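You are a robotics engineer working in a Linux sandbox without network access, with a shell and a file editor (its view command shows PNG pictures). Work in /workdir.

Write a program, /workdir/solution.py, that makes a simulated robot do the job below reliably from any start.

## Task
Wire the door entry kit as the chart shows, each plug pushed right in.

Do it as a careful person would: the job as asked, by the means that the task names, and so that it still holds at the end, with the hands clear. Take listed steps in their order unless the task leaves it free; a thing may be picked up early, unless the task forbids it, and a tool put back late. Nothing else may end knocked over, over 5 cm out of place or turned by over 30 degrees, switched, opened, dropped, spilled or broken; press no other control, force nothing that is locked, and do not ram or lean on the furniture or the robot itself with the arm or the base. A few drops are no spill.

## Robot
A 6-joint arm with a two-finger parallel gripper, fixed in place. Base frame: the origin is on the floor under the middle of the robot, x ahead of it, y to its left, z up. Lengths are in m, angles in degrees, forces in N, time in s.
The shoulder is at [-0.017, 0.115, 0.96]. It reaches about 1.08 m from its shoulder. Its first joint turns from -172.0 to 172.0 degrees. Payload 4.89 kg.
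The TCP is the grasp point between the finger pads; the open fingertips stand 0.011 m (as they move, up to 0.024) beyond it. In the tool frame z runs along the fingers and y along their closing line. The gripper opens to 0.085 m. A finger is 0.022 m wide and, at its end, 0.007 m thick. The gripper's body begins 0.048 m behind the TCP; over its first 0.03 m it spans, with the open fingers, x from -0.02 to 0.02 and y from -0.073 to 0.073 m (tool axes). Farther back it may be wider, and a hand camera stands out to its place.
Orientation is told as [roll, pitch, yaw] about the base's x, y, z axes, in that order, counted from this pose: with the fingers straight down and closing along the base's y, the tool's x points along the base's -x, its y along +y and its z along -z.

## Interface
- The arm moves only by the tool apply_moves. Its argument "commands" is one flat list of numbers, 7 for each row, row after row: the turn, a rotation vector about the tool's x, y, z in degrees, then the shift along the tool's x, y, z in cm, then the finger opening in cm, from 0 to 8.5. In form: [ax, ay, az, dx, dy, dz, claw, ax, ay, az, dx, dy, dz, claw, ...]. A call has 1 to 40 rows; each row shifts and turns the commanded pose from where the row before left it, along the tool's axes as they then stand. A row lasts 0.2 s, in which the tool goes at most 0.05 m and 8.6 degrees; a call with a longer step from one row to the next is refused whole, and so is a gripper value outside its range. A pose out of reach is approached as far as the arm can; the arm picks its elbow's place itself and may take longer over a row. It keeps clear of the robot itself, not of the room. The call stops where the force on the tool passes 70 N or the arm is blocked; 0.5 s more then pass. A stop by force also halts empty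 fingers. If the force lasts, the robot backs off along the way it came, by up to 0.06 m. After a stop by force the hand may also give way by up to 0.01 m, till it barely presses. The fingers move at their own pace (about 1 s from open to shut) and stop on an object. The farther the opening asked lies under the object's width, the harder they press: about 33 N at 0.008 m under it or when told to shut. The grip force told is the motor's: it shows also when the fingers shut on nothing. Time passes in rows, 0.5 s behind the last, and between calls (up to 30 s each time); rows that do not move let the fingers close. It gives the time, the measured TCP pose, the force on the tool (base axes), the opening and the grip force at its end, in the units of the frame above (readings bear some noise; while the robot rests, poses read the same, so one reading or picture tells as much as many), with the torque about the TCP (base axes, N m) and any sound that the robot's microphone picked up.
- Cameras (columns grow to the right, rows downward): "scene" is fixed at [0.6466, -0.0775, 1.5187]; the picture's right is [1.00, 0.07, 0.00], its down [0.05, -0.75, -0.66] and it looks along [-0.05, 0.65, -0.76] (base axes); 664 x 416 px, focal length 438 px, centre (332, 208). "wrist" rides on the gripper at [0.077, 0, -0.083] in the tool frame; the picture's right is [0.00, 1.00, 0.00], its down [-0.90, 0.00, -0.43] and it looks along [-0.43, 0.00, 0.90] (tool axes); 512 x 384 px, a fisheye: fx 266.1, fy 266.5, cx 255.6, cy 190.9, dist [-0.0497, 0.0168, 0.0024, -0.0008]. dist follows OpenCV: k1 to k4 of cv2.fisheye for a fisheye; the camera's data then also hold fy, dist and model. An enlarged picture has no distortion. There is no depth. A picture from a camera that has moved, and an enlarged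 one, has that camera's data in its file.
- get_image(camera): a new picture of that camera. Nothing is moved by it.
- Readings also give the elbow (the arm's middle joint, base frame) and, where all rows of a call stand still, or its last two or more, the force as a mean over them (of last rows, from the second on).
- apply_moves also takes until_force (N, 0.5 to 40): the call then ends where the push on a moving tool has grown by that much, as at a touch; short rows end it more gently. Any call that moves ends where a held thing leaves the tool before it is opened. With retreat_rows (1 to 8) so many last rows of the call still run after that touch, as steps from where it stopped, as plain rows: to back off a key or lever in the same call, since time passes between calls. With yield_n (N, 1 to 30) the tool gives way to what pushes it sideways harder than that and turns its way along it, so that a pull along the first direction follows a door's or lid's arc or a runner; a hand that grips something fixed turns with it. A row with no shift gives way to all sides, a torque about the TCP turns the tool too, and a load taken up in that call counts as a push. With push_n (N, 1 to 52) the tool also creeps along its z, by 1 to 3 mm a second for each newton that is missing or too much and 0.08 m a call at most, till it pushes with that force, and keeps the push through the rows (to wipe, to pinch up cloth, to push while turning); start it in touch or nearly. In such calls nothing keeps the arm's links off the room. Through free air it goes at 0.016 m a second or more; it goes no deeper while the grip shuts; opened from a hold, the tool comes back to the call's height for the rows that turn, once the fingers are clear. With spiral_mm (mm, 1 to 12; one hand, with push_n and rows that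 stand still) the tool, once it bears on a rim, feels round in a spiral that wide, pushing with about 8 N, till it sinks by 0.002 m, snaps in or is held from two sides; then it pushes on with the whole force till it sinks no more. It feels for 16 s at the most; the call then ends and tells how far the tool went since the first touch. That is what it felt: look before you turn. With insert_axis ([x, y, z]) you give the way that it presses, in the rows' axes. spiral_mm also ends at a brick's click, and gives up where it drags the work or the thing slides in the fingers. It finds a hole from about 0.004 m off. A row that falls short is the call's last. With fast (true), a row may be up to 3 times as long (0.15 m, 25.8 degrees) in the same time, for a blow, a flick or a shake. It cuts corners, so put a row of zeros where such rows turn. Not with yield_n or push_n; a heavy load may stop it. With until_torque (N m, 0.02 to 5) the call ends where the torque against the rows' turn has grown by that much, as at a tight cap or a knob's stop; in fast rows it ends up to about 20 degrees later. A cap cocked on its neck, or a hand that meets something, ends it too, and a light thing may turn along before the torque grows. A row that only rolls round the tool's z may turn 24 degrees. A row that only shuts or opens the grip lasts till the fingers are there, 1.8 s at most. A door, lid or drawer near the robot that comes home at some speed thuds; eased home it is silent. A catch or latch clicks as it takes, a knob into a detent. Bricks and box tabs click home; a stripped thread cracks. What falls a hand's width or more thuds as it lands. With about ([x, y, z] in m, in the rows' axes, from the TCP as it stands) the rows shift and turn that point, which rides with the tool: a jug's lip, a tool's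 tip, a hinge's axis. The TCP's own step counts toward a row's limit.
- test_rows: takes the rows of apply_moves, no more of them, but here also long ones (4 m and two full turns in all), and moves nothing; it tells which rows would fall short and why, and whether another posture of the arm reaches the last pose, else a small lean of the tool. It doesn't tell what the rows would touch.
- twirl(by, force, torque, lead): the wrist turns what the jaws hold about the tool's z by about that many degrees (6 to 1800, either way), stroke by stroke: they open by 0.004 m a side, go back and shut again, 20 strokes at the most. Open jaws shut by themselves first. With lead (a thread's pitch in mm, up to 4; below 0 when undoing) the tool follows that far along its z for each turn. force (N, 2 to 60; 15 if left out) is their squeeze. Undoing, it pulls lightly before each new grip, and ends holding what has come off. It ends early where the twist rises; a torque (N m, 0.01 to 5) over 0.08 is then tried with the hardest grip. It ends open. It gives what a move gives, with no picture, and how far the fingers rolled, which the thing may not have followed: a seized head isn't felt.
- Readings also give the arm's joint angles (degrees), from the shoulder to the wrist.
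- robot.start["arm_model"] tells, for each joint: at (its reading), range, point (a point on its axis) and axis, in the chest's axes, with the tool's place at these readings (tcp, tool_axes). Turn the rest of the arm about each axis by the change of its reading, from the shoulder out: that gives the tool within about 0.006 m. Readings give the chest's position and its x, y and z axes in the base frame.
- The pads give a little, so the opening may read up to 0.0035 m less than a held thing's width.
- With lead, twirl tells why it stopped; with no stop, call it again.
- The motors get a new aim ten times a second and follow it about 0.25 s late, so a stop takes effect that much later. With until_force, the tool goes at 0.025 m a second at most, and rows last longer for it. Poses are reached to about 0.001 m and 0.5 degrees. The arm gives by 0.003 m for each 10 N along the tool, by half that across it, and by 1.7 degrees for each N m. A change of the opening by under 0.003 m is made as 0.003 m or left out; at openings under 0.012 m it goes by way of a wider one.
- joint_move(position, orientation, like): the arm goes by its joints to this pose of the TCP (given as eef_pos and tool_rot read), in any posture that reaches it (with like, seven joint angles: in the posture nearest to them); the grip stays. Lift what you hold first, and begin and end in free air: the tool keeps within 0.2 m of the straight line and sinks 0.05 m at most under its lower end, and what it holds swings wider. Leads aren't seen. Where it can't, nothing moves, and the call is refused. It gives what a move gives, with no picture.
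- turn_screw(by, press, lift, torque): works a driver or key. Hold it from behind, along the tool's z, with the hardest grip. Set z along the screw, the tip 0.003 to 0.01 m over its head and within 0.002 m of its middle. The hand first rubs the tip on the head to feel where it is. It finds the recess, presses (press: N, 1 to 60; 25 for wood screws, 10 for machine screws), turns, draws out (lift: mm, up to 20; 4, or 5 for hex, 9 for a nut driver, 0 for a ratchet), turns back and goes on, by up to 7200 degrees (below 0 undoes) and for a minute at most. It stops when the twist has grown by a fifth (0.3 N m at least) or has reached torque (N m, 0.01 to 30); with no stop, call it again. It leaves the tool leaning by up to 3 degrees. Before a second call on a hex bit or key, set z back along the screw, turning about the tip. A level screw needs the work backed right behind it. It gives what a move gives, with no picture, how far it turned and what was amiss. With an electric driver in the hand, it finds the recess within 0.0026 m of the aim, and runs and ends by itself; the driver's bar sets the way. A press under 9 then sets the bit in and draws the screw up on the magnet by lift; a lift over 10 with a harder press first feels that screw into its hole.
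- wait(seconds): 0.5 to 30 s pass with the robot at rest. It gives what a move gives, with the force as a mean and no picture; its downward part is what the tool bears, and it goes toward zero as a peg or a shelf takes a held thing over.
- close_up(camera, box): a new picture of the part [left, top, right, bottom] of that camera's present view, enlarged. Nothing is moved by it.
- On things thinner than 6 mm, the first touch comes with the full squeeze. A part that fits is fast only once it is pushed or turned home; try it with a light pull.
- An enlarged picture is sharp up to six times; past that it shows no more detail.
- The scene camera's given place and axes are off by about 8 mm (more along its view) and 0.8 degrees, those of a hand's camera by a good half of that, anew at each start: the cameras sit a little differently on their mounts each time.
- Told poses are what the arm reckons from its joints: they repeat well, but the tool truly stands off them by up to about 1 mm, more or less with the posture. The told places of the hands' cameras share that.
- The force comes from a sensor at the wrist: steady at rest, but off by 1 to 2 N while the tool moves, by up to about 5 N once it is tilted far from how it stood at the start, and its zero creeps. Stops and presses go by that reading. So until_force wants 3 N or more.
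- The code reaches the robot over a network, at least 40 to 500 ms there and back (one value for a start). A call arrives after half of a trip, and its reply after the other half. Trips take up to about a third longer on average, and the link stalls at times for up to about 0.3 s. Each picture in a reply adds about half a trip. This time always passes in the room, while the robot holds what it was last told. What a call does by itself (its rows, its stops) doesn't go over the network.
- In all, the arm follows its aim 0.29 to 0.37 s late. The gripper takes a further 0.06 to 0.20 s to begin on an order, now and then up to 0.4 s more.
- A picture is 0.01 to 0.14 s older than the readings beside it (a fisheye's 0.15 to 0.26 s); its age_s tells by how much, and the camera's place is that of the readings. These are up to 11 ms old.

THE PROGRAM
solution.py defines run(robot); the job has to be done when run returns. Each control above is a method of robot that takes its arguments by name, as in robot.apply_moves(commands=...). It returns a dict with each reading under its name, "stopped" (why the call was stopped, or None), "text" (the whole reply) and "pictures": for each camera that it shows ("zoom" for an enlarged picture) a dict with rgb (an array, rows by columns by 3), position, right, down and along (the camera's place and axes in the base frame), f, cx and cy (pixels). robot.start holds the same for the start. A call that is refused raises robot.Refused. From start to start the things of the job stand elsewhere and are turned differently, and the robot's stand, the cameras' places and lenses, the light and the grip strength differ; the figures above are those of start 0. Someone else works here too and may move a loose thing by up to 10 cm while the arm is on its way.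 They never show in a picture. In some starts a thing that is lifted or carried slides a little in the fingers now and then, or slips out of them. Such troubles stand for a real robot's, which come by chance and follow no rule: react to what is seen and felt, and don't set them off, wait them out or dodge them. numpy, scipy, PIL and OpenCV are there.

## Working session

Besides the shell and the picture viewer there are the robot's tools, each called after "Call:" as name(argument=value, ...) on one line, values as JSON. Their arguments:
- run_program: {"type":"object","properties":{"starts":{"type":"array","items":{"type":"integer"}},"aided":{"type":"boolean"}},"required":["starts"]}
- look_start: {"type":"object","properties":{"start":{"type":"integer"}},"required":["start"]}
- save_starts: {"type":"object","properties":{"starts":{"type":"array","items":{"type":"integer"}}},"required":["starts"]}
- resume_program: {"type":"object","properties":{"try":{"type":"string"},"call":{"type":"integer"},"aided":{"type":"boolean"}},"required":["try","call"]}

Start 0 reads:
clock: 0.0
eef_pos: [0.4205, 0.4017, 1.0201]
tool_rot: [0.0, 0.1, 0.0]
ft_force: [0.0, 0.0, 0.0]
moment: [0.0, 0.0, 0.0]
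gripper_width: 0.0853
gripper_force: 0.0
joint angles: [33.7, 6.7, 0.0, 101.1, 107.7, 90.0, 33.7]
elbow: [0.098, 0.0329, 1.3821]
chest position: [-0.0, 0.0001, 0.9599]
chest axes: [[1.0, 0.0, 0.0], [0.0, 1.0, 0.0], [0.0, 0.0, 1.0]]
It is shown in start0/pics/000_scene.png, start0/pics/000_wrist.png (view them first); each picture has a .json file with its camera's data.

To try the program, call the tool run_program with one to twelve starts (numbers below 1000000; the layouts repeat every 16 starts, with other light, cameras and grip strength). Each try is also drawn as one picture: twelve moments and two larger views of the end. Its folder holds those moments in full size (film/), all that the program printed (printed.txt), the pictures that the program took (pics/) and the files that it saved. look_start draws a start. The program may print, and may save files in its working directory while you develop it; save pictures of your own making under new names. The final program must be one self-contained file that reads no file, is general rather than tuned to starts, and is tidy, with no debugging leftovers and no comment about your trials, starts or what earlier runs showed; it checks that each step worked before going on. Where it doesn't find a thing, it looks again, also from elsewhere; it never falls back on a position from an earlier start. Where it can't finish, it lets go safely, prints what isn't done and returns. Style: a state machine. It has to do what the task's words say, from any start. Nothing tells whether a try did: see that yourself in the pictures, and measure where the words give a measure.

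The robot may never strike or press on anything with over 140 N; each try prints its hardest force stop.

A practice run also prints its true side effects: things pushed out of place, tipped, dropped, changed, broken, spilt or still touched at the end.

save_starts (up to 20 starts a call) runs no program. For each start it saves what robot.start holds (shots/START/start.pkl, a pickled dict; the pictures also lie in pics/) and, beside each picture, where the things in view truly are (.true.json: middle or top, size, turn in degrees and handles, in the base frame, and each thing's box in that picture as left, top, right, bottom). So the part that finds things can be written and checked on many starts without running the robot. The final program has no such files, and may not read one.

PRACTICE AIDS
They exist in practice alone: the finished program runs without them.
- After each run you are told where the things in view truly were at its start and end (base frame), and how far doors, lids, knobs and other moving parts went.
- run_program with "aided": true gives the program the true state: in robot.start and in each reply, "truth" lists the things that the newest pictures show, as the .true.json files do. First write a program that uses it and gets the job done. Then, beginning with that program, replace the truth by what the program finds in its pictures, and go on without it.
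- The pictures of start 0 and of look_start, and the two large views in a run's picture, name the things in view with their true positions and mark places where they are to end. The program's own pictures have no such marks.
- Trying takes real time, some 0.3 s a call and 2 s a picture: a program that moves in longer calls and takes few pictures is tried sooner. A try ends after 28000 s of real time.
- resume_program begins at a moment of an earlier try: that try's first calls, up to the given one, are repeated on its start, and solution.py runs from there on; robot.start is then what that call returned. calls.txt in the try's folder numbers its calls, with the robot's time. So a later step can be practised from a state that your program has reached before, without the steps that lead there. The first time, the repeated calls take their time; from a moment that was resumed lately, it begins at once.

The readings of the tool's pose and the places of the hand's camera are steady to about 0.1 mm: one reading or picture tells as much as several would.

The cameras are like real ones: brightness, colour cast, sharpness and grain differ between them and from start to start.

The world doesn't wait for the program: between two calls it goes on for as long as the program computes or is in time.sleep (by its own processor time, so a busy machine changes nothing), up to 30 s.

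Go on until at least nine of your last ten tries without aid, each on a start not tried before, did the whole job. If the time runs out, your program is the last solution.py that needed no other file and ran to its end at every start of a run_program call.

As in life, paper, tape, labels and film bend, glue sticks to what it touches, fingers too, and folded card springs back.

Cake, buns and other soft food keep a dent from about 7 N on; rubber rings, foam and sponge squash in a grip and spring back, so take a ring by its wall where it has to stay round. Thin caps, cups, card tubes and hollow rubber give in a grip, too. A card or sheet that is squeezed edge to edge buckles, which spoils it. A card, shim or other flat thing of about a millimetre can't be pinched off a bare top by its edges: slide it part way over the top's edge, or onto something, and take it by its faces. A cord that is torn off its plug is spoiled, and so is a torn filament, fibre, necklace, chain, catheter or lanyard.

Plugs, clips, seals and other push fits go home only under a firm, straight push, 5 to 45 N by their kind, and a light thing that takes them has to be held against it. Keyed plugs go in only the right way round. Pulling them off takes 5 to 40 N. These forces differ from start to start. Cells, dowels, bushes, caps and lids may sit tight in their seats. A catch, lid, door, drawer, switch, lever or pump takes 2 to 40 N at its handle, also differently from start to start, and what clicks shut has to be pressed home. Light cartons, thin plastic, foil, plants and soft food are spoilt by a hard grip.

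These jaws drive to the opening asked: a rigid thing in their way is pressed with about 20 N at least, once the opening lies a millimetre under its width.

```bash
cd /workdir; ls -laR . | head -50; cat start0/pics/*.json
```

```text
.:
total 16
drwxr-xr-x  4 agent agent 4096 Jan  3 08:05 .
drwxr-xr-x 22 root  root  4096 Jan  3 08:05 ..
drwxr-xr-x  2 agent agent 4096 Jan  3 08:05 pics
drwxr-xr-x  3 agent agent 4096 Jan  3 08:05 start0

./pics:
total 8
drwxr-xr-x 2 agent agent 4096 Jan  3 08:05 .
drwxr-xr-x 4 agent agent 4096 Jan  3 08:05 ..

./start0:
total 12
drwxr-xr-x 3 agent agent 4096 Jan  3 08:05 .
drwxr-xr-x 4 agent agent 4096 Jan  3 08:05 ..
drwxr-xr-x 2 agent agent 4096 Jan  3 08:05 pics

./start0/pics:
total 768
drwxr-xr-x 2 agent agent   4096 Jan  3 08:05 .
drwxr-xr-x 3 agent agent   4096 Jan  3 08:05 ..
-rw-r--r-- 1 agent agent    197 Jan  1  1970 000_scene.json
-rw-r--r-- 1 agent agent 505339 Jan  1  1970 000_scene.png
-rw-r--r-- 1 agent agent    272 Jan  1  1970 000_wrist.json
-rw-r--r-- 1 agent agent 258726 Jan  1  1970 000_wrist.png
{"position": [0.6466, -0.0775, 1.5187], "right": [0.9975, 0.0709, 0.0], "down": [0.0535, -0.7531, -0.6557], "along": [-0.0465, 0.6541, -0.755], "f": 438.0, "cx": 332.0, "cy": 208.0, "age_s": 0.099}{"position": [0.3437, 0.4029, 1.1039], "right": [0.0003, 1.0, 0.0005], "down": [0.9036, -0.0005, 0.4283], "along": [0.4283, 0.0003, -0.9036], "f": 266.1, "cx": 255.6, "cy": 190.9, "fy": 266.5, "dist": [-0.0497, 0.0168, 0.0024, -0.0008], "model": "fisheye", "age_s": 0.174}
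```

View /workdir/start0/pics/000_scene.png

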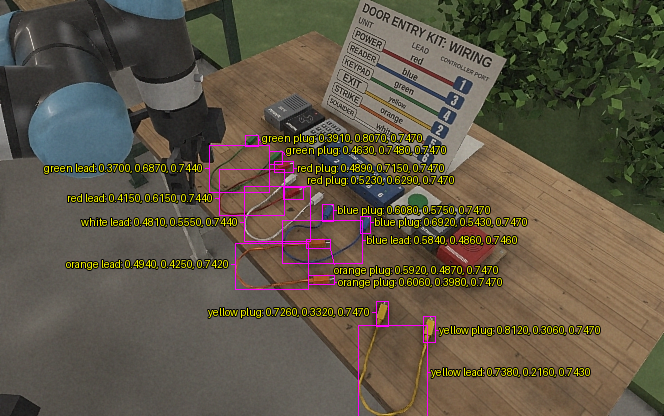

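View /workdir/start0/pics/000_wrist.png

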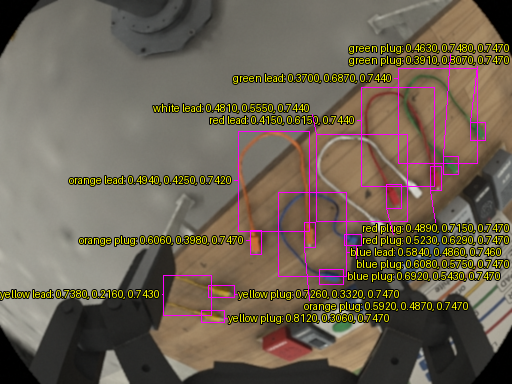

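Call:
save_starts(starts=[0,1,2,3,4,5,6,7,8,9,10,11,12,13,14,15])

```text
shots/0: start.pkl, pics/000_scene.true.json, pics/000_wrist.true.json
shots/1: start.pkl, pics/000_scene.true.json, pics/000_wrist.true.json
shots/2: start.pkl, pics/000_scene.true.json, pics/000_wrist.true.json
shots/3: start.pkl, pics/000_scene.true.json, pics/000_wrist.true.json
shots/4: start.pkl, pics/000_scene.true.json, pics/000_wrist.true.json
shots/5: start.pkl, pics/000_scene.true.json, pics/000_wrist.true.json
shots/6: start.pkl, pics/000_scene.true.json, pics/000_wrist.true.json
shots/7: start.pkl, pics/000_scene.true.json, pics/000_wrist.true.json
shots/8: start.pkl, pics/000_scene.true.json, pics/000_wrist.true.json
shots/9: start.pkl, pics/000_scene.true.json, pics/000_wrist.true.json
shots/10: start.pkl, pics/000_scene.true.json, pics/000_wrist.true.json
shots/11: start.pkl, pics/000_scene.true.json, pics/000_wrist.true.json
shots/12: start.pkl, pics/000_scene.true.json, pics/000_wrist.true.json
shots/13: start.pkl, pics/000_scene.true.json, pics/000_wrist.true.json
shots/14: start.pkl, pics/000_scene.true.json, pics/000_wrist.true.json
shots/15: start.pkl, pics/000_scene.true.json, pics/000_wrist.true.json
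```

```bash
cd /workdir; ls -R shots | head -40; cat shots/0/pics/*scene.true.json; nproc; free -g; python3 -c "import cv2, scipy, numpy, sys; print(cv2.__version__, scipy.__version__, numpy.__version__, sys.version)"; pip list 2>/dev/null
```

```text
shots:
0
1
10
11
12
13
14
15
2
3
4
5
6
7
8
9

shots/0:
pics
start.pkl

shots/0/pics:
000_scene.json
000_scene.png
000_scene.true.json
000_wrist.json
000_wrist.png
000_wrist.true.json

shots/1:
pics
start.pkl

shots/1/pics:
000_scene.json
000_scene.png
000_scene.true.json
000_wrist.json
000_wrist.png
{"time_s": 0.0, "things": [{"name": "red lead", "centre": [0.415, 0.615, 0.744], "corners": [[0.469, 0.702, 0.748], [0.355, 0.612, 0.742], [0.382, 0.56, 0.742], [0.504, 0.614, 0.747]], "top_z": 0.748, "box": [219, 169, 284, 215]}, {"name": "red plug", "centre": [0.489, 0.715, 0.747], "size": [0.014, 0.014, 0.052], "yaw": -57.0, "tilt": 89, "foot_top_z": [0.74, 0.755], "box": [274, 161, 293, 172]}, {"name": "red plug", "centre": [0.523, 0.629, 0.747], "size": [0.014, 0.014, 0.052], "yaw": -52.0, "tilt": 90, "foot_top_z": [0.74, 0.754], "box": [283, 187, 303, 199]}, {"name": "blue lead", "centre": [0.584, 0.486, 0.746], "corners": [[0.684, 0.521, 0.747], [0.523, 0.507, 0.748], [0.552, 0.441, 0.748], [0.682, 0.516, 0.747]], "top_z": 0.75, "box": [282, 220, 362, 263]}, {"name": "blue plug", "centre": [0.608, 0.575, 0.747], "size": [0.014, 0.014, 0.052], "yaw": -21.0, "tilt": 90, "foot_top_z": [0.74, 0.754], "box": [322, 204, 333, 221]}, {"name": "blue plug", "centre": [0.692, 0.543, 0.747], "size": [0.014, 0.014, 0.052], "yaw": -21.0, "tilt": 90, "foot_top_z": [0.74, 0.754], "box": [360, 216, 370, 233]}, {"name": "green lead", "centre": [0.37, 0.687, 0.744], "corners": [[0.451, 0.728, 0.747], [0.379, 0.786, 0.747], [0.319, 0.652,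 0.744], [0.365, 0.623, 0.746]], "top_z": 0.747, "box": [209, 145, 269, 192]}, {"name": "green plug", "centre": [0.391, 0.807, 0.747], "size": [0.014, 0.014, 0.052], "yaw": -29.0, "tilt": 90, "foot_top_z": [0.74, 0.754], "box": [245, 135, 258, 146]}, {"name": "green plug", "centre": [0.463, 0.748, 0.747], "size": [0.014, 0.014, 0.052], "yaw": -29.0, "tilt": 90, "foot_top_z": [0.74, 0.754], "box": [269, 151, 282, 164]}, {"name": "yellow lead", "centre": [0.738, 0.216, 0.743], "corners": [[0.805, 0.283, 0.747], [0.719, 0.309, 0.747], [0.694, 0.171, 0.741], [0.762, 0.163, 0.742]], "top_z": 0.747, "box": [358, 325, 427, 416]}, {"name": "yellow plug", "centre": [0.726, 0.332, 0.747], "size": [0.014, 0.014, 0.052], "yaw": -17.0, "tilt": 90, "foot_top_z": [0.74, 0.754], "box": [376, 301, 388, 326]}, {"name": "yellow plug", "centre": [0.812, 0.306, 0.747], "size": [0.014, 0.014, 0.052], "yaw": -17.0, "tilt": 90, "foot_top_z": [0.74, 0.754], "box": [423, 316, 435, 342]}, {"name": "orange lead", "centre": [0.494, 0.425, 0.742], "corners": [[0.569, 0.483, 0.748], [0.434, 0.446, 0.74], [0.452, 0.384, 0.736], [0.583, 0.394, 0.747]], "top_z": 0.748, "box": [235, 243, 308, 289]}, {"name": "orange plug", "centre": [0.592, 0.487, 0.747], "size": [0.014, 0.014, 0.052], "yaw": -81.0, "tilt": 88, "foot_top_z": [0.74, 0.755], "box": [306, 239, 330, 248]}, {"name": "orange plug", "centre": [0.606, 0.398, 0.747], "size": [0.014, 0.014, 0.052], "yaw": -81.0, "tilt": 90, "foot_top_z": [0.74, 0.754], "box": [308, 275, 334, 284]}, {"name": "white lead", "centre": [0.481, 0.555, 0.744], "corners": [[0.564, 0.595, 0.747], [0.495, 0.651, 0.747], [0.429, 0.524, 0.745], [0.475, 0.491, 0.742]], "top_z": 0.747, "box": [244, 186, 310, 241]}]}2
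               total        used        free      shared  buff/cache   available
Mem:               3           0           3           0           0           3
Swap:              0           0           0
4.12.0 1.16.1 2.3.5 3.13.15 (main, Aug  5 2026, 12:25:43) [GCC 15.3.0]
```

View /tmp/m0.png

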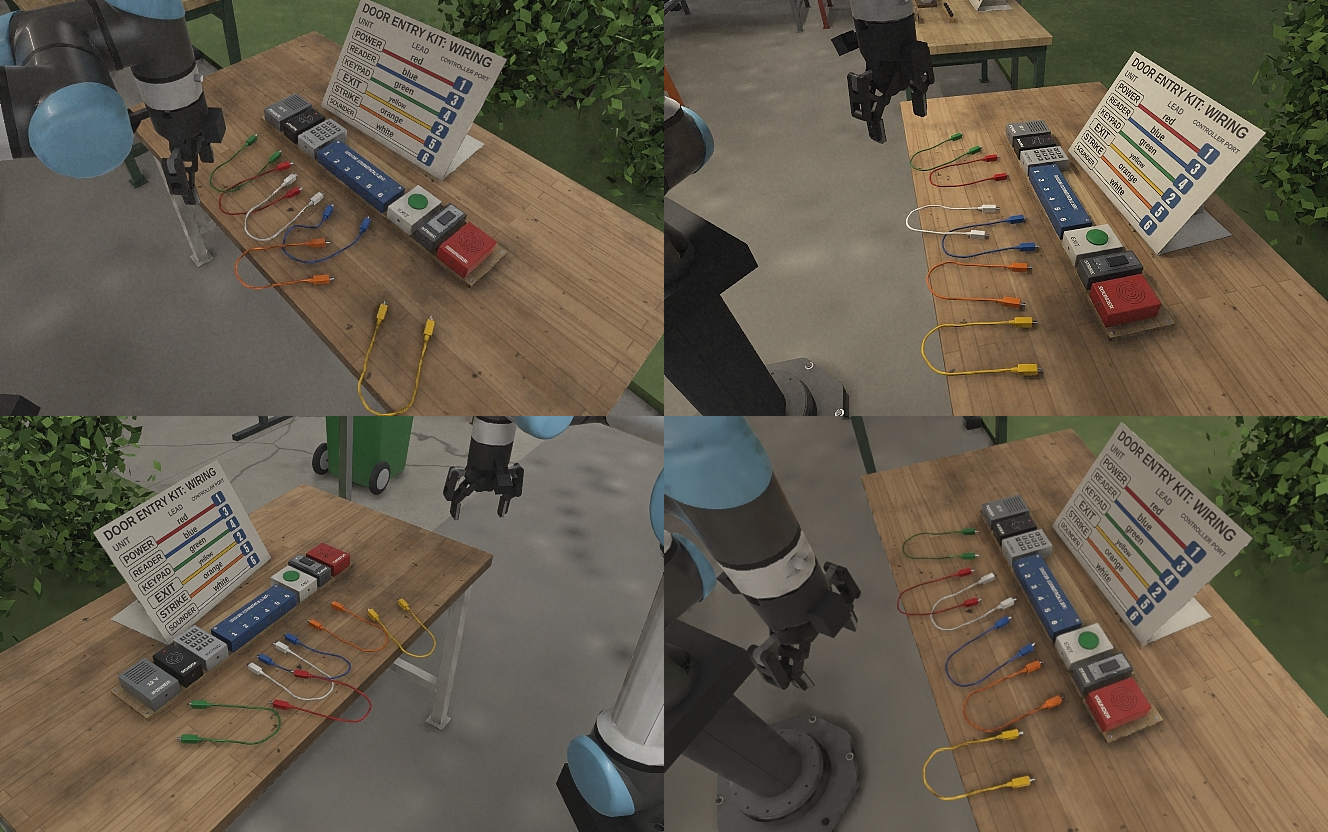

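View /tmp/m1.png

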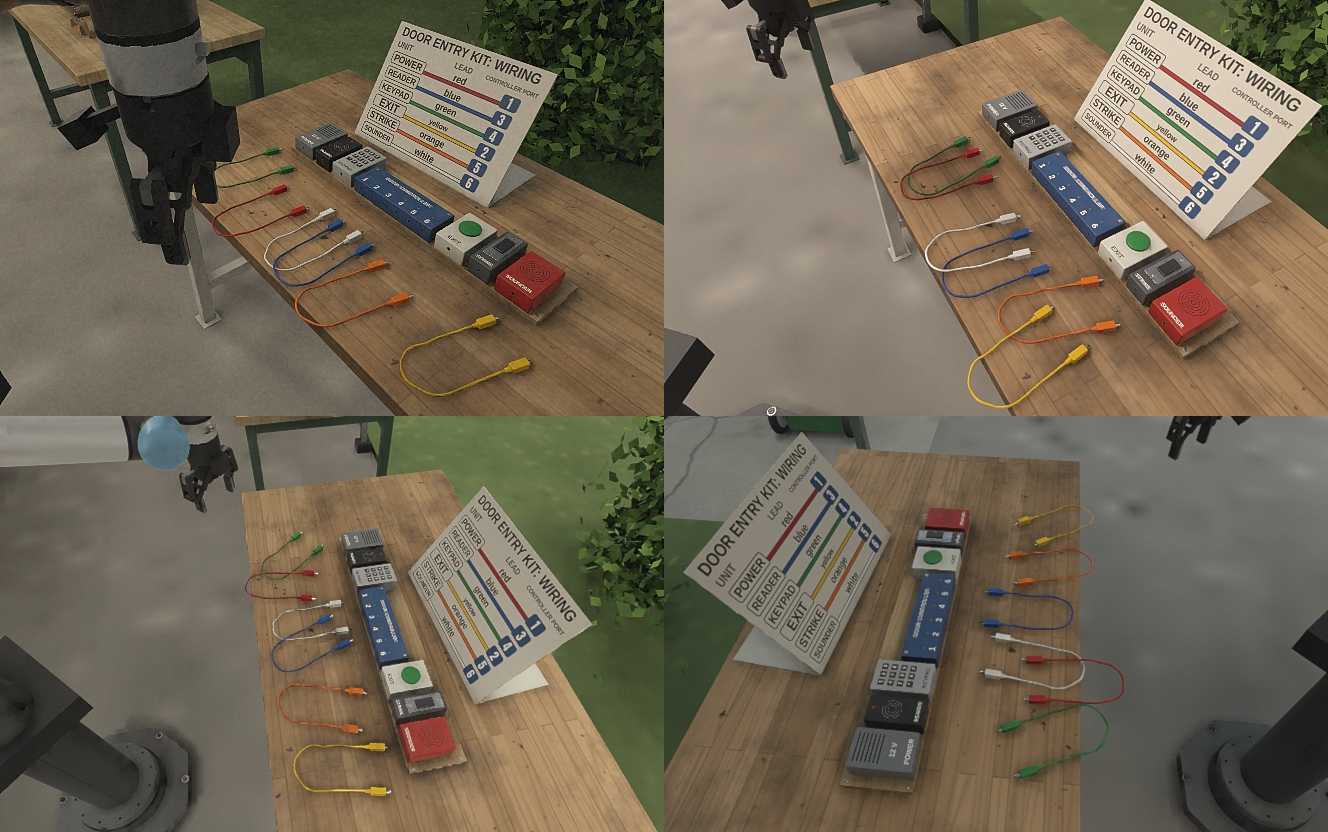

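View /tmp/m2.png

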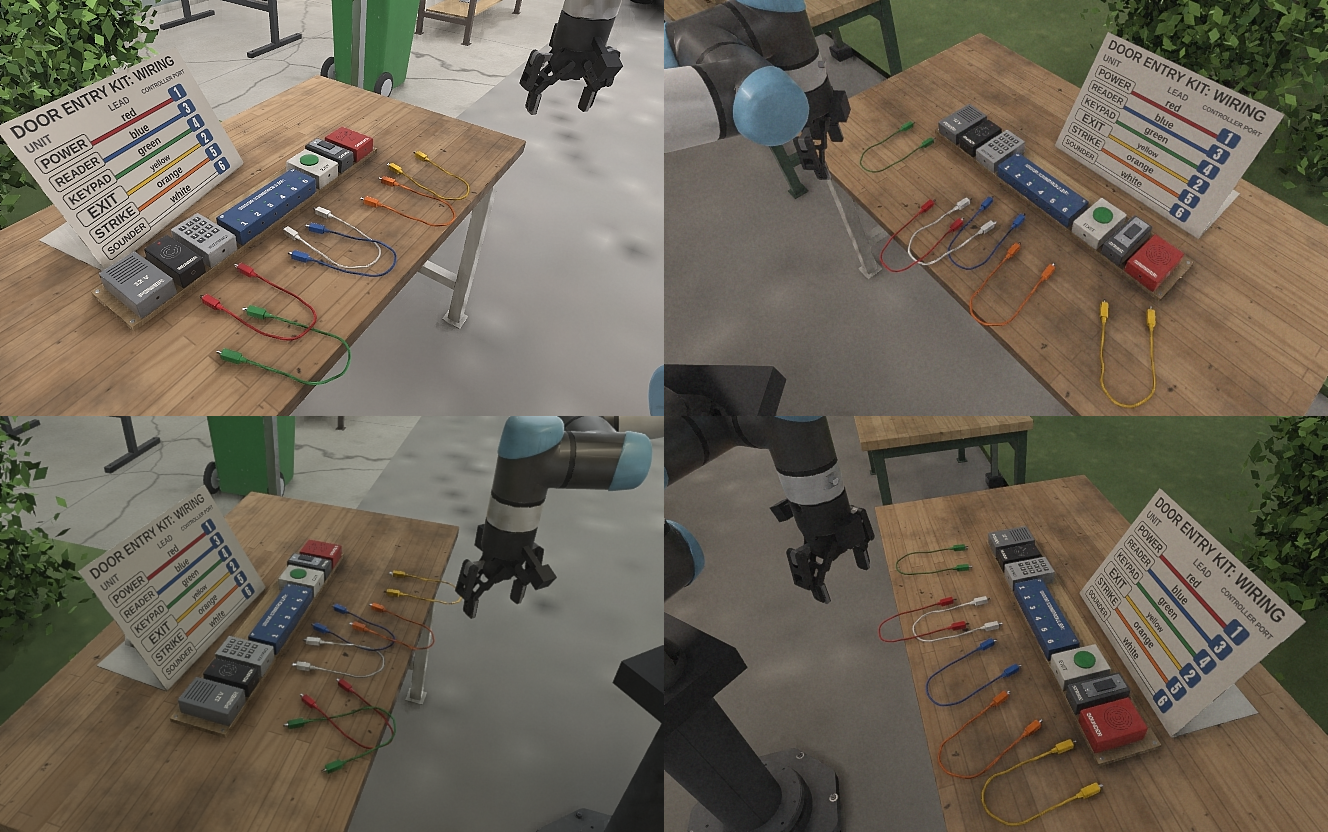

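View /tmp/m3.png

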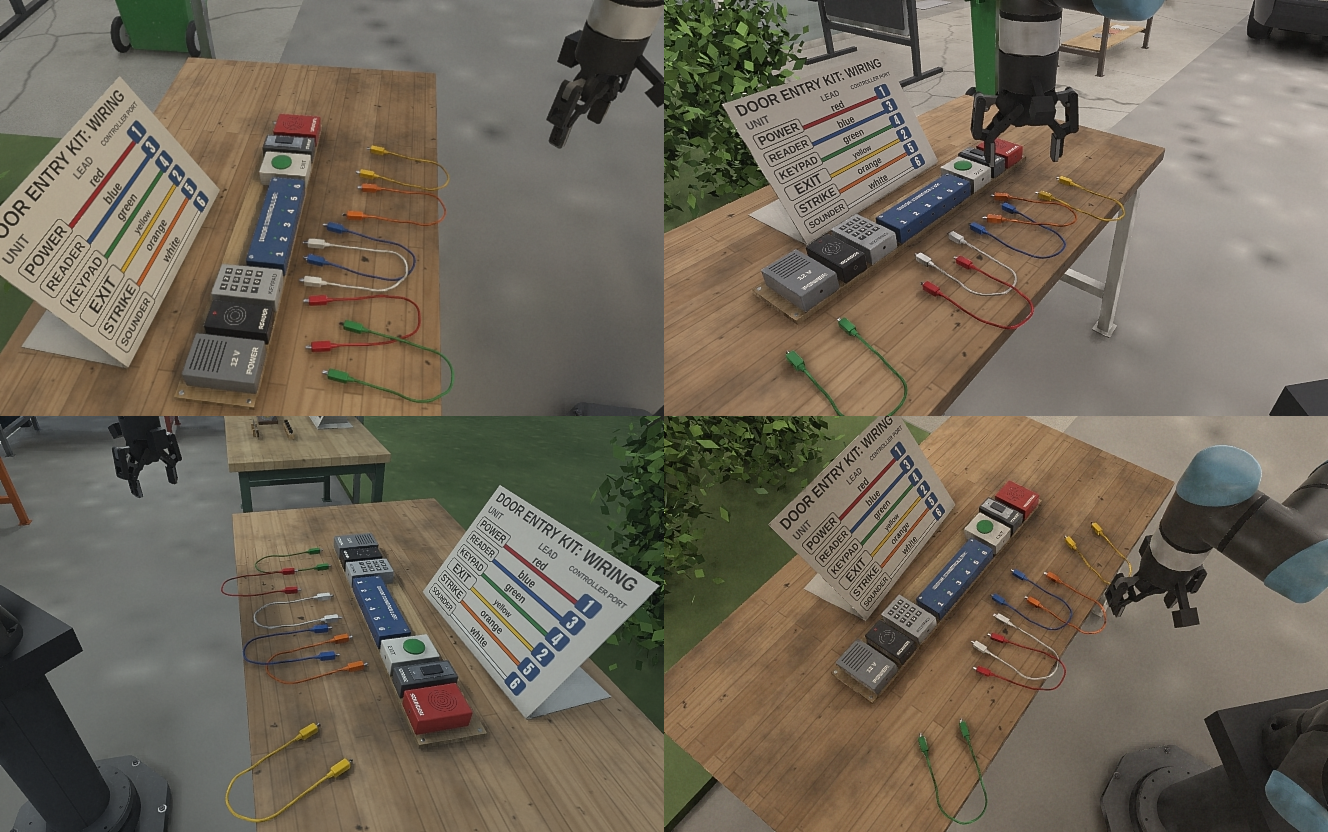

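```bash
cd /workdir; python3 -c "
import pickle,json
for s in range(16):
    d=pickle.load(open(f'shots/{s}/start.pkl','rb'))
    print(s,d['eef_pos'],d['tool_rot'],d['joint angles'],d['chest position'],d['pictures']['scene']['position'],d['pictures']['scene']['f'],d['pictures']['wrist']['f'],d['pictures']['wrist']['position']-d['eef_pos'])
    t=json.load(open(f'shots/{s}/pics/000_scene.true.json'))
    print('   ',[(x['name'],x['centre'],x.get('yaw')) for x in t['things'] if 'lead' not in x['name']])
"
cat > solution.py <<'E'
import numpy as np
def run(robot):
    print(robot.start.get('truth'))
    for b in ([250,80,360,150],[300,130,410,210],[380,180,510,290],[270,150,380,240],[360,290,450,350],[310,0,520,190]):
        r=robot.close_up(camera='scene',box=b)
        print(r['text'], {k:(v if k!='rgb' else v.shape) for k,v in r['pictures']['zoom'].items()})
    r=robot.close_up(camera='wrist',box=[230,200,370,300])
    print(r['text'], {k:(v if k!='rgb' else v.shape) for k,v in r['pictures']['zoom'].items()})
    r=robot.apply_moves(commands=[0,0,0,0,0,1,3]*5)
    print(r['text'], r.keys(), r['pictures'].keys())
    print([m for m in dir(robot) if not m.startswith('_')])
E
```

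```text
0 [0.4205, 0.4017, 1.0201] [0.0, 0.1, 0.0] [33.7, 6.7, 0.0, 101.1, 107.7, 90.0, 33.7] [-0.0, 0.0001, 0.9599] [ 0.6466 -0.0775  1.5187] 438.0 266.1 [-0.0768  0.0012  0.0838]
    [('red plug', [0.489, 0.715, 0.747], -57.0), ('red plug', [0.523, 0.629, 0.747], -52.0), ('blue plug', [0.608, 0.575, 0.747], -21.0), ('blue plug', [0.692, 0.543, 0.747], -21.0), ('green plug', [0.391, 0.807, 0.747], -29.0), ('green plug', [0.463, 0.748, 0.747], -29.0), ('yellow plug', [0.726, 0.332, 0.747], -17.0), ('yellow plug', [0.812, 0.306, 0.747], -17.0), ('orange plug', [0.592, 0.487, 0.747], -81.0), ('orange plug', [0.606, 0.398, 0.747], -81.0)]
1 [0.4637, 0.2836, 1.0785] [0.0, 0.0, 0.0] [19.4, -1.6, 0.0, 101.0, 99.4, 90.0, 19.4] [-0.0001, 0.0001, 0.9601] [ 0.8755 -0.1318  1.396 ] 430.5 266.1 [-0.0768  0.0014  0.0836]
    [('red plug', [0.366, 0.7, 0.747], -43.0), ('red plug', [0.432, 0.639, 0.747], -43.0), ('blue plug', [0.545, 0.517, 0.747], -47.0), ('blue plug', [0.607, 0.452, 0.747], -53.0), ('green plug', [0.223, 0.742, 0.747], -21.0), ('green plug', [0.307, 0.711, 0.747], -21.0), ('yellow plug', [0.689, 0.283, 0.747], -58.0), ('yellow plug', [0.737, 0.207, 0.747], -58.0), ('orange plug', [0.621, 0.394, 0.747], -63.0), ('orange plug', [0.65, 0.31, 0.747], -68.0)]
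2 [0.5536, 0.2135, 1.0932] [0.0, 0.0, 0.0] [9.0, 4.3, 0.0, 92.9, 97.2, 90.0, 8.9] [0.0002, -0.0001, 0.9601] [-0.4032  0.6155  1.6528] 571.5 266.1 [-0.0768  0.0011  0.0834]
    [('red plug', [0.408, 0.629, 0.747], -22.0), ('red plug', [0.491, 0.579, 0.749], -22.0), ('blue plug', [0.548, 0.657, 0.747], -43.0), ('blue plug', [0.611, 0.593, 0.747], -45.0), ('green plug', [0.34, 0.812, 0.747], -9.0), ('green plug', [0.429, 0.799, 0.747], -9.0), ('yellow plug', [0.677, 0.386, 0.747], -68.0), ('yellow plug', [0.708, 0.302, 0.747], -69.0), ('orange plug', [0.656, 0.532, 0.747], -44.0), ('orange plug', [0.72, 0.469, 0.747], -44.0)]
3 [0.5175, 0.085, 1.0915] [0.0, 0.1, 0.1] [-6.2, -5.8, 0.0, 103.0, 97.2, 90.0, -6.3] [-0.0, -0.0001, 0.9602] [ 0.8168 -0.0863  1.5618] 428.3 266.1 [-0.0767  0.0012  0.0834]
    [('red plug', [0.462, 0.541, 0.747], -47.0), ('red plug', [0.517, 0.461, 0.747], -47.0), ('blue plug', [0.607, 0.437, 0.747], -31.0), ('blue plug', [0.684, 0.391, 0.747], -31.0), ('green plug', [0.407, 0.676, 0.747], -64.0), ('green plug', [0.446, 0.595, 0.747], -64.0), ('yellow plug', [0.726, 0.199, 0.747], -55.0), ('yellow plug', [0.778, 0.125, 0.747], -55.0), ('orange plug', [0.712, 0.357, 0.747], -41.0), ('orange plug', [0.78, 0.298, 0.747], -41.0)]
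4 [0.5113, 0.1207, 1.1035] [0.0, 0.0, 0.1] [-1.7, -5.8, 0.0, 101.3, 95.5, 90.0, -1.8] [-0.0001, -0.0001, 0.9598] [ 0.6923 -0.2483  1.4295] 503.8 266.1 [-0.0769  0.0014  0.0834]
    [('red plug', [0.475, 0.652, 0.747], -53.0), ('red plug', [0.53, 0.58, 0.747], -53.0), ('blue plug', [0.612, 0.543, 0.747], -46.0), ('blue plug', [0.675, 0.478, 0.747], -46.0), ('green plug', [0.428, 0.808, 0.747], -58.0), ('green plug', [0.476, 0.732, 0.747], -58.0), ('yellow plug', [0.887, 0.324, 0.747], -64.0), ('yellow plug', [0.927, 0.243, 0.747], -64.0), ('orange plug', [0.701, 0.436, 0.747], -61.0), ('orange plug', [0.744, 0.357, 0.747], -61.0)]
5 [0.1445, 0.5724, 1.015] [0.0, 0.0, 0.0] [68.2, 12.2, 0.0, 95.4, 107.6, 90.0, 68.2] [0.0001, 0.0002, 0.9599] [ 0.7079 -0.0685  1.5166] 496.8 266.1 [-0.0769  0.0013  0.0836]
    [('red plug', [0.429, 0.692, 0.747], -50.0), ('red plug', [0.481, 0.622, 0.747], -53.0), ('blue plug', [0.589, 0.5, 0.747], -53.0), ('blue plug', [0.643, 0.428, 0.747], -53.0), ('green plug', [0.393, 0.72, 0.747], -39.0), ('green plug', [0.479, 0.677, 0.747], -36.0), ('yellow plug', [0.667, 0.345, 0.747], -38.0), ('yellow plug', [0.737, 0.289, 0.747], -38.0), ('orange plug', [0.734, 0.43, 0.747], -64.0), ('orange plug', [0.774, 0.349, 0.747], -64.0)]
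6 [0.1687, 0.6163, 1.0101] [-0.1, 0.0, 0.0] [67.6, 18.6, 0.0, 87.8, 106.3, 90.0, 67.7] [0.0, -0.0, 0.96] [0.8218 0.1113 1.606 ] 403.4 266.1 [-0.0768  0.0014  0.0836]
    [('red plug', [0.335, 0.734, 0.747], -59.0), ('red plug', [0.381, 0.657, 0.747], -59.0), ('blue plug', [0.464, 0.625, 0.747], -26.0), ('blue plug', [0.547, 0.589, 0.747], -25.0), ('green plug', [0.212, 0.837, 0.747], -7.0), ('green plug', [0.302, 0.826, 0.747], -7.0), ('yellow plug', [0.748, 0.41, 0.747], -58.0), ('yellow plug', [0.795, 0.334, 0.747], -58.0), ('orange plug', [0.641, 0.496, 0.747], -65.0), ('orange plug', [0.679, 0.414, 0.747], -65.0)]
7 [0.5458, 0.0977, 1.0025] [0.1, 0.2, 0.2] [-4.4, 1.5, 0.0, 109.4, 110.7, 89.9, -4.6] [-0.0001, 0.0001, 0.9601] [0.0998 0.9512 1.5541] 478.1 266.1 [-0.0769  0.0008  0.0842]
    [('red plug', [0.4, 0.621, 0.747], -41.0), ('red plug', [0.471, 0.565, 0.747], -40.0), ('blue plug', [0.598, 0.574, 0.747], -45.0), ('blue plug', [0.662, 0.511, 0.747], -45.0), ('green plug', [0.306, 0.727, 0.747], -19.0), ('green plug', [0.391, 0.697, 0.747], -19.0), ('yellow plug', [0.718, 0.32, 0.747], -10.0), ('yellow plug', [0.807, 0.304, 0.747], -10.0), ('orange plug', [0.644, 0.441, 0.747], -28.0), ('orange plug', [0.723, 0.399, 0.747], -28.0)]
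8 [0.5992, 0.0663, 1.0197] [0.0, 0.0, 0.0] [-7.3, 7.2, 0.0, 100.6, 107.8, 90.0, -7.3] [-0.0, 0.0002, 0.96] [-0.0806  0.5412  1.3812] 475.5 266.1 [-0.0768  0.0012  0.0835]
    [('red plug', [0.477, 0.674, 0.747], -39.0), ('red plug', [0.547, 0.617, 0.747], -39.0), ('blue plug', [0.571, 0.515, 0.747], -29.0), ('blue plug', [0.649, 0.475, 0.747], -26.0), ('green plug', [0.364, 0.634, 0.747], -25.0), ('green plug', [0.446, 0.596, 0.747], -25.0), ('yellow plug', [0.846, 0.269, 0.747], -58.0), ('yellow plug', [0.893, 0.191, 0.747], -58.0), ('orange plug', [0.723, 0.349, 0.747], -36.0), ('orange plug', [0.795, 0.296, 0.747], -38.0)]
9 [0.2537, 0.4101, 1.0271] [0.0, 0.1, 0.0] [47.4, -5.6, 0.0, 112.5, 106.7, 89.9, 47.4] [-0.0001, -0.0, 0.9598] [ 0.5428 -0.1513  1.5682] 461.2 266.1 [-0.0765  0.0012  0.0839]
    [('red plug', [0.375, 0.532, 0.747], -38.0), ('red plug', [0.446, 0.477, 0.747], -38.0), ('blue plug', [0.513, 0.542, 0.747], -35.0), ('blue plug', [0.587, 0.491, 0.747], -35.0), ('green plug', [0.288, 0.813, 0.747], -46.0), ('green plug', [0.351, 0.749, 0.747], -46.0), ('yellow plug', [0.751, 0.269, 0.747], -9.0), ('yellow plug', [0.84, 0.255, 0.747], -9.0), ('orange plug', [0.575, 0.41, 0.747], -37.0), ('orange plug', [0.647, 0.356, 0.747], -37.0)]
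10 [0.1788, 0.5057, 1.0575] [0.1, 0.0, 0.1] [61.8, 2.6, 0.0, 100.0, 102.6, 90.0, 61.8] [-0.0, 0.0, 0.9602] [-0.378   1.0612  1.6025] 571.5 266.1 [-0.0769  0.0013  0.0836]
    [('red plug', [0.381, 0.754, 0.747], -73.0), ('red plug', [0.391, 0.665, 0.747], -72.0), ('blue plug', [0.591, 0.634, 0.747], -59.0), ('blue plug', [0.639, 0.557, 0.747], -60.0), ('green plug', [0.21, 0.777, 0.747], 2.0), ('green plug', [0.337, 0.801, 0.747], -10.0), ('yellow plug', [0.643, 0.402, 0.747], -40.0), ('yellow plug', [0.713, 0.345, 0.747], -40.0), ('orange plug', [0.556, 0.547, 0.747], -57.0), ('orange plug', [0.604, 0.469, 0.747], -58.0)]
11 [0.455, 0.2072, 1.0367] [0.0, 0.0, 0.0] [10.2, -7.2, 0.0, 112.4, 105.2, 90.0, 10.2] [0.0, -0.0001, 0.96] [ 0.9295 -0.172   1.494 ] 453.6 266.1 [-0.077   0.0011  0.0837]
    [('red plug', [0.435, 0.496, 0.747], -41.0), ('red plug', [0.504, 0.439, 0.747], -45.0), ('blue plug', [0.59, 0.419, 0.747], -27.0), ('blue plug', [0.67, 0.378, 0.747], -27.0), ('green plug', [0.347, 0.699, 0.747], -53.0), ('green plug', [0.402, 0.628, 0.747], -53.0), ('yellow plug', [0.834, 0.264, 0.747], -39.0), ('yellow plug', [0.904, 0.207, 0.747], -39.0), ('orange plug', [0.683, 0.304, 0.747], -20.0), ('orange plug', [0.767, 0.273, 0.747], -20.0)]
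12 [0.3964, 0.2285, 1.0685] [0.0, 0.0, 0.0] [15.0, -14.0, 0.0, 113.1, 99.0, 90.0, 15.0] [-0.0001, -0.0001, 0.9601] [0.133  0.8545 1.5003] 521.4 266.1 [-0.0768  0.0014  0.0837]
    [('red plug', [0.492, 0.619, 0.747], -33.0), ('red plug', [0.568, 0.569, 0.747], -34.0), ('blue plug', [0.643, 0.519, 0.747], -55.0), ('blue plug', [0.686, 0.439, 0.747], -57.0), ('green plug', [0.435, 0.629, 0.747], -53.0), ('green plug', [0.488, 0.554, 0.747], -56.0), ('yellow plug', [0.769, 0.286, 0.747], -55.0), ('yellow plug', [0.818, 0.213, 0.747], -57.0), ('orange plug', [0.688, 0.387, 0.747], -43.0), ('orange plug', [0.732, 0.311, 0.747], -44.0)]
13 [0.4381, 0.4273, 1.0206] [0.0, -0.1, 0.0] [34.9, 10.8, 0.0, 96.2, 107.1, 90.0, 34.9] [0.0001, 0.0001, 0.9598] [-0.1701  0.5842  1.3418] 471.4 266.1 [-0.0774  0.0014  0.0833]
    [('red plug', [0.478, 0.574, 0.747], -47.0), ('red plug', [0.539, 0.508, 0.747], -47.0), ('blue plug', [0.644, 0.467, 0.747], -50.0), ('blue plug', [0.707, 0.388, 0.747], -50.0), ('green plug', [0.356, 0.784, 0.747], -52.0), ('green plug', [0.412, 0.714, 0.747], -52.0), ('yellow plug', [0.744, 0.294, 0.747], -43.0), ('yellow plug', [0.803, 0.228, 0.747], -48.0), ('orange plug', [0.672, 0.426, 0.747], -18.0), ('orange plug', [0.757, 0.395, 0.747], -19.0)]
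14 [0.1628, 0.4021, 1.0107] [0.0, 0.0, 0.0] [56.8, -10.7, 0.0, 119.2, 108.6, 90.0, 56.8] [0.0, -0.0001, 0.9601] [ 0.9849 -0.161   1.3684] 438.9 266.1 [-0.0769  0.0013  0.0839]
    [('red plug', [0.344, 0.614, 0.747], -48.0), ('red plug', [0.404, 0.547, 0.747], -48.0), ('blue plug', [0.552, 0.461, 0.747], -47.0), ('blue plug', [0.613, 0.395, 0.747], -47.0), ('green plug', [0.338, 0.742, 0.747], -41.0), ('green plug', [0.407, 0.683, 0.747], -41.0), ('yellow plug', [0.692, 0.216, 0.747], -20.0), ('yellow plug', [0.777, 0.186, 0.747], -20.0), ('orange plug', [0.608, 0.458, 0.747], -39.0), ('orange plug', [0.678, 0.401, 0.747], -39.0)]
15 [0.3095, 0.3107, 1.0348] [-0.2, -0.1, 0.1] [31.7, -14.3, 0.0, 118.3, 104.0, 90.2, 31.6] [0.0001, 0.0, 0.96] [-0.0144  0.6202  1.6534] 433.5 266.1 [-0.0771  0.0014  0.0837]
    [('red plug', [0.357, 0.581, 0.747], -31.0), ('red plug', [0.434, 0.534, 0.747], -32.0), ('blue plug', [0.537, 0.511, 0.747], -46.0), ('blue plug', [0.599, 0.446, 0.747], -46.0), ('green plug', [0.22, 0.733, 0.747], -80.0), ('green plug', [0.235, 0.644, 0.747], -80.0), ('yellow plug', [0.675, 0.29, 0.747], -68.0), ('yellow plug', [0.708, 0.206, 0.747], -68.0), ('orange plug', [0.513, 0.428, 0.747], -45.0), ('orange plug', [0.576, 0.364, 0.747], -46.0)]
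```

Call:
run_program(starts=[0], aided=true)

```text
start 0: the program ran to its end; ended at 2 s after 8 calls; force stops 0; side effects: none; picture: runs/002_start0/film.png
truly, at the start (base frame, m): red lead middle [0.415, 0.615, 0.744]; red plug middle [0.489, 0.715, 0.747], turned -57.0 degrees; red plug middle [0.523, 0.629, 0.747], turned -52.0 degrees; blue lead middle [0.584, 0.486, 0.746]; blue plug middle [0.608, 0.575, 0.747], turned -21.0 degrees; blue plug middle [0.692, 0.543, 0.747], turned -21.0 degrees; green lead middle [0.37, 0.687, 0.744]; green plug middle [0.391, 0.807, 0.747], turned -29.0 degrees; green plug middle [0.463, 0.748, 0.747], turned -29.0 degrees; yellow lead middle [0.738, 0.216, 0.743]; yellow plug middle [0.726, 0.332, 0.747], turned -17.0 degrees; yellow plug middle [0.812, 0.306, 0.747], turned -17.0 degrees; orange lead middle [0.494, 0.425, 0.742]; orange plug middle [0.592, 0.487, 0.747], turned -81.0 degrees; orange plug middle [0.606, 0.398, 0.747], turned -81.0 degrees; white lead middle [0.481, 0.555, 0.744]
truly, at the end (base frame, m): red lead middle [0.415, 0.615, 0.744]; red plug middle [0.489, 0.715, 0.747], turned -57.0 degrees; red plug middle [0.523, 0.629, 0.747], turned -52.0 degrees; blue lead middle [0.584, 0.486, 0.746]; blue plug middle [0.608, 0.575, 0.747], turned -21.0 degrees; blue plug middle [0.692, 0.543, 0.747], turned -21.0 degrees; green lead middle [0.37, 0.687, 0.744]; green plug middle [0.391, 0.807, 0.747], turned -29.0 degrees; green plug middle [0.463, 0.748, 0.747], turned -29.0 degrees; yellow lead middle [0.738, 0.216, 0.743]; yellow plug middle [0.726, 0.332, 0.747], turned -17.0 degrees; yellow plug middle [0.812, 0.306, 0.747], turned -17.0 degrees; orange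 lead middle [0.494, 0.425, 0.742]; orange plug middle [0.592, 0.487, 0.747], turned -81.0 degrees; orange plug middle [0.606, 0.398, 0.747], turned -81.0 degrees; white lead middle [0.481, 0.555, 0.744]
and cy of its own {'position': array([ 0.6466, -0.0775,  1.5187]), 'right': array([0.9975, 0.0709, 0.    ]), 'down': array([ 0.0535, -0.7531, -0.6557]), 'along': array([-0.0465,  0.6541, -0.755 ]), 'f': 2277.8, 'cx': 212.4, 'cy': 405.6, 'age_s': 0.106, 'rgb': (416, 664, 3)}
3.78 times; it has an f, cx and cy of its own {'position': array([ 0.6466, -0.0775,  1.5187]), 'right': array([0.9975, 0.0709, 0.    ]), 'down': array([ 0.0535, -0.7531, -0.6557]), 'along': array([-0.0465,  0.6541, -0.755 ]), 'f': 1656.6, 'cx': -95.3, 'cy': 105.9, 'age_s': 0.096, 'rgb': (416, 664, 3)}
4.62 times; it has an f, cx and cy of its own {'position': array([ 0.6466, -0.0775,  1.5187]), 'right': array([0.9975, 0.0709, 0.    ]), 'down': array([ 0.0535, -0.7531, -0.6557]), 'along': array([-0.0465,  0.6541, -0.755 ]), 'f': 2024.7, 'cx': 364.4, 'cy': 268.1, 'age_s': 0.086, 'rgb': (416, 664, 3)}
6.93 times; it has an f, cx and cy of its own {'position': array([ 0.6466, -0.0775,  1.5187]), 'right': array([0.9975, 0.0709, 0.    ]), 'down': array([ 0.0535, -0.7531, -0.6557]), 'along': array([-0.0465,  0.6541, -0.755 ]), 'f': 3037.1, 'cx': -174.1, 'cy': -568.5, 'age_s': 0.086, 'rgb': (416, 664, 3)}
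2.19 times; it has an f, cx and cy of its own {'position': array([ 0.6466, -0.0775,  1.5187]), 'right': array([0.9975, 0.0709, 0.    ]), 'down': array([ 0.0535, -0.7531, -0.6557]), 'along': array([-0.0465,  0.6541, -0.755 ]), 'f': 959.1, 'cx': 150.3, 'cy': 455.4, 'age_s': 0.109, 'rgb': (416, 664, 3)}
3.20 times; it has an f, cx and cy of its own {'position': array([0.3437, 0.4028, 1.104 ]), 'right': array([3.e-04, 1.e+00, 6.e-04]), 'down': array([ 9.036e-01, -5.000e-04,  4.282e-01]), 'along': array([ 4.282e-01,  3.000e-04, -9.036e-01]), 'f': 850.7, 'cx': 87.6, 'cy': 39.2, 'age_s': 0.185, 'rgb': (512, 512, 3)}
clock: 2.3
eef_pos: [0.4204, 0.4015, 0.9697]
tool_rot: [-0.1, 0.1, 0.0]
ft_force: [-0.2, -0.2, 0.6]
moment: [0.04, -0.02, 0.01]
gripper_width: 0.0309
gripper_force: 0.1
joint angles: [33.7, 9.3, 0.0, 106.0, 115.1, 90.0, 33.7]
elbow: [0.1129, 0.0442, 1.3789]
joints allow a turn about the tool's z of: [140.0, -200.0]
chest position: [-0.0, 0.0001, 0.9599]
chest axes: [[1.0, 0.0, 0.0], [0.0, 1.0, 0.0], [0.0, 0.0, 1.0]] dict_keys(['stopped', 'text', 'clock', 'eef_pos', 'tool_rot', 'ft_force', 'moment', 'gripper_width', 'gripper_force', 'joint angles', 'elbow', "joints allow a turn about the tool's z of", 'chest position', 'chest axes', 'truth', 'pictures']) dict_keys([])
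['Refused', 'start']
```

```bash
cd /workdir; ls -R runs/002_start0; cat runs/002_start0/calls.txt; cut -c1-600 runs/002_start0/printed.txt | head -8; python3 -c "
from PIL import Image
import glob
fs=sorted(glob.glob('runs/002_start0/pics/*zoom*.png'))
im=Image.new('RGB',(664*2,416*3))
for i,f in enumerate(fs[:6]):
    im.paste(Image.open(f),((i%2)*664,(i//2)*416))
im.save('/tmp/m.png')
"
```

```text
runs/002_start0:
calls.txt
film
film.png
pics
printed.txt
solution.py

runs/002_start0/film:
00_0s.png
01_0s.png
02_0s.png
03_0s.png
04_0s.png
05_0s.png
06_2s.png
07_2s.png
08_2s.png
09_2s.png
10_2s.png
11_2s.png

runs/002_start0/pics:
000_scene.json
000_scene.png
000_wrist.json
000_wrist.png
001_zoom.json
001_zoom.png
002_zoom.json
002_zoom.png
003_zoom.json
003_zoom.png
004_zoom.json
004_zoom.png
005_zoom.json
005_zoom.png
006_zoom.json
006_zoom.png
007_zoom.json
007_zoom.png
1 0.0 s close_up
2 0.1 s close_up
3 0.2 s close_up
4 0.3 s close_up
5 0.4 s close_up
6 0.5 s close_up
7 0.6 s close_up
8 2.3 s apply_moves
[{'name': 'red lead', 'centre': [0.415, 0.615, 0.744], 'corners': [[0.469, 0.702, 0.748], [0.355, 0.612, 0.742], [0.382, 0.56, 0.742], [0.504, 0.614, 0.747]], 'top_z': 0.748}, {'name': 'red plug', 'centre': [0.489, 0.715, 0.747], 'size': [0.014, 0.014, 0.052], 'yaw': -57.0, 'tilt': 89, 'foot_top_z': [0.74, 0.755]}, {'name': 'red plug', 'centre': [0.523, 0.629, 0.747], 'size': [0.014, 0.014, 0.052], 'yaw': -52.0, 'tilt': 90, 'foot_top_z': [0.74, 0.754]}, {'name': 'blue lead', 'centre': [0.584, 0.486, 0.746], 'corners': [[0.684, 0.521, 0.747], [0.523, 0.507, 0.748], [0.552, 0.441, 0.748], [0.682
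5.94 times; it has an f, cx and cy of its own {'position': array([ 0.6466, -0.0775,  1.5187]), 'right': array([0.9975, 0.0709, 0.    ]), 'down': array([ 0.0535, -0.7531, -0.6557]), 'along': array([-0.0465,  0.6541, -0.755 ]), 'f': 2603.2, 'cx': 492.5, 'cy': 760.7, 'age_s': 0.105, 'rgb': (416, 664, 3)}
5.20 times; it has an f, cx and cy of its own {'position': array([ 0.6466, -0.0775,  1.5187]), 'right': array([0.9975, 0.0709, 0.    ]), 'down': array([ 0.0535, -0.7531, -0.6557]), 'along': array([-0.0465,  0.6541, -0.755 ]), 'f': 2277.8, 'cx': 212.4, 'cy': 405.6, 'age_s': 0.106, 'rgb': (416, 664, 3)}
3.78 times; it has an f, cx and cy of its own {'position': array([ 0.6466, -0.0775,  1.5187]), 'right': array([0.9975, 0.0709, 0.    ]), 'down': array([ 0.0535, -0.7531, -0.6557]), 'along': array([-0.0465,  0.6541, -0.755 ]), 'f': 1656.6, 'cx': -95.3, 'cy': 105.9, 'age_s': 0.096, 'rgb': (416, 664, 3)}
4.62 times; it has an f, cx and cy of its own {'position': array([ 0.6466, -0.0775,  1.5187]), 'right': array([0.9975, 0.0709, 0.    ]), 'down': array([ 0.0535, -0.7531, -0.6557]), 'along': array([-0.0465,  0.6541, -0.755 ]), 'f': 2024.7, 'cx': 364.4, 'cy': 268.1, 'age_s': 0.086, 'rgb': (416, 664, 3)}
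6.93 times; it has an f, cx and cy of its own {'position': array([ 0.6466, -0.0775,  1.5187]), 'right': array([0.9975, 0.0709, 0.    ]), 'down': array([ 0.0535, -0.7531, -0.6557]), 'along': array([-0.0465,  0.6541, -0.755 ]), 'f': 3037.1, 'cx': -174.1, 'cy': -568.5, 'age_s': 0.086, 'rgb': (416, 664, 3)}
2.19 times; it has an f, cx and cy of its own {'position': array([ 0.6466, -0.0775,  1.5187]), 'right': array([0.9975, 0.0709, 0.    ]), 'down': array([ 0.0535, -0.7531, -0.6557]), 'along': array([-0.0465,  0.6541, -0.755 ]), 'f': 959.1, 'cx': 150.3, 'cy': 455.4, 'age_s': 0.109, 'rgb': (416, 664, 3)}
3.20 times; it has an f, cx and cy of its own {'position': array([0.3437, 0.4028, 1.104 ]), 'right': array([3.e-04, 1.e+00, 6.e-04]), 'down': array([ 9.036e-01, -5.000e-04,  4.282e-01]), 'along': array([ 4.282e-01,  3.000e-04, -9.036e-01]), 'f': 850.7, 'cx': 87.6, 'cy': 39.2, 'age_s': 0.185, 'rgb': (512, 512, 3)}
```

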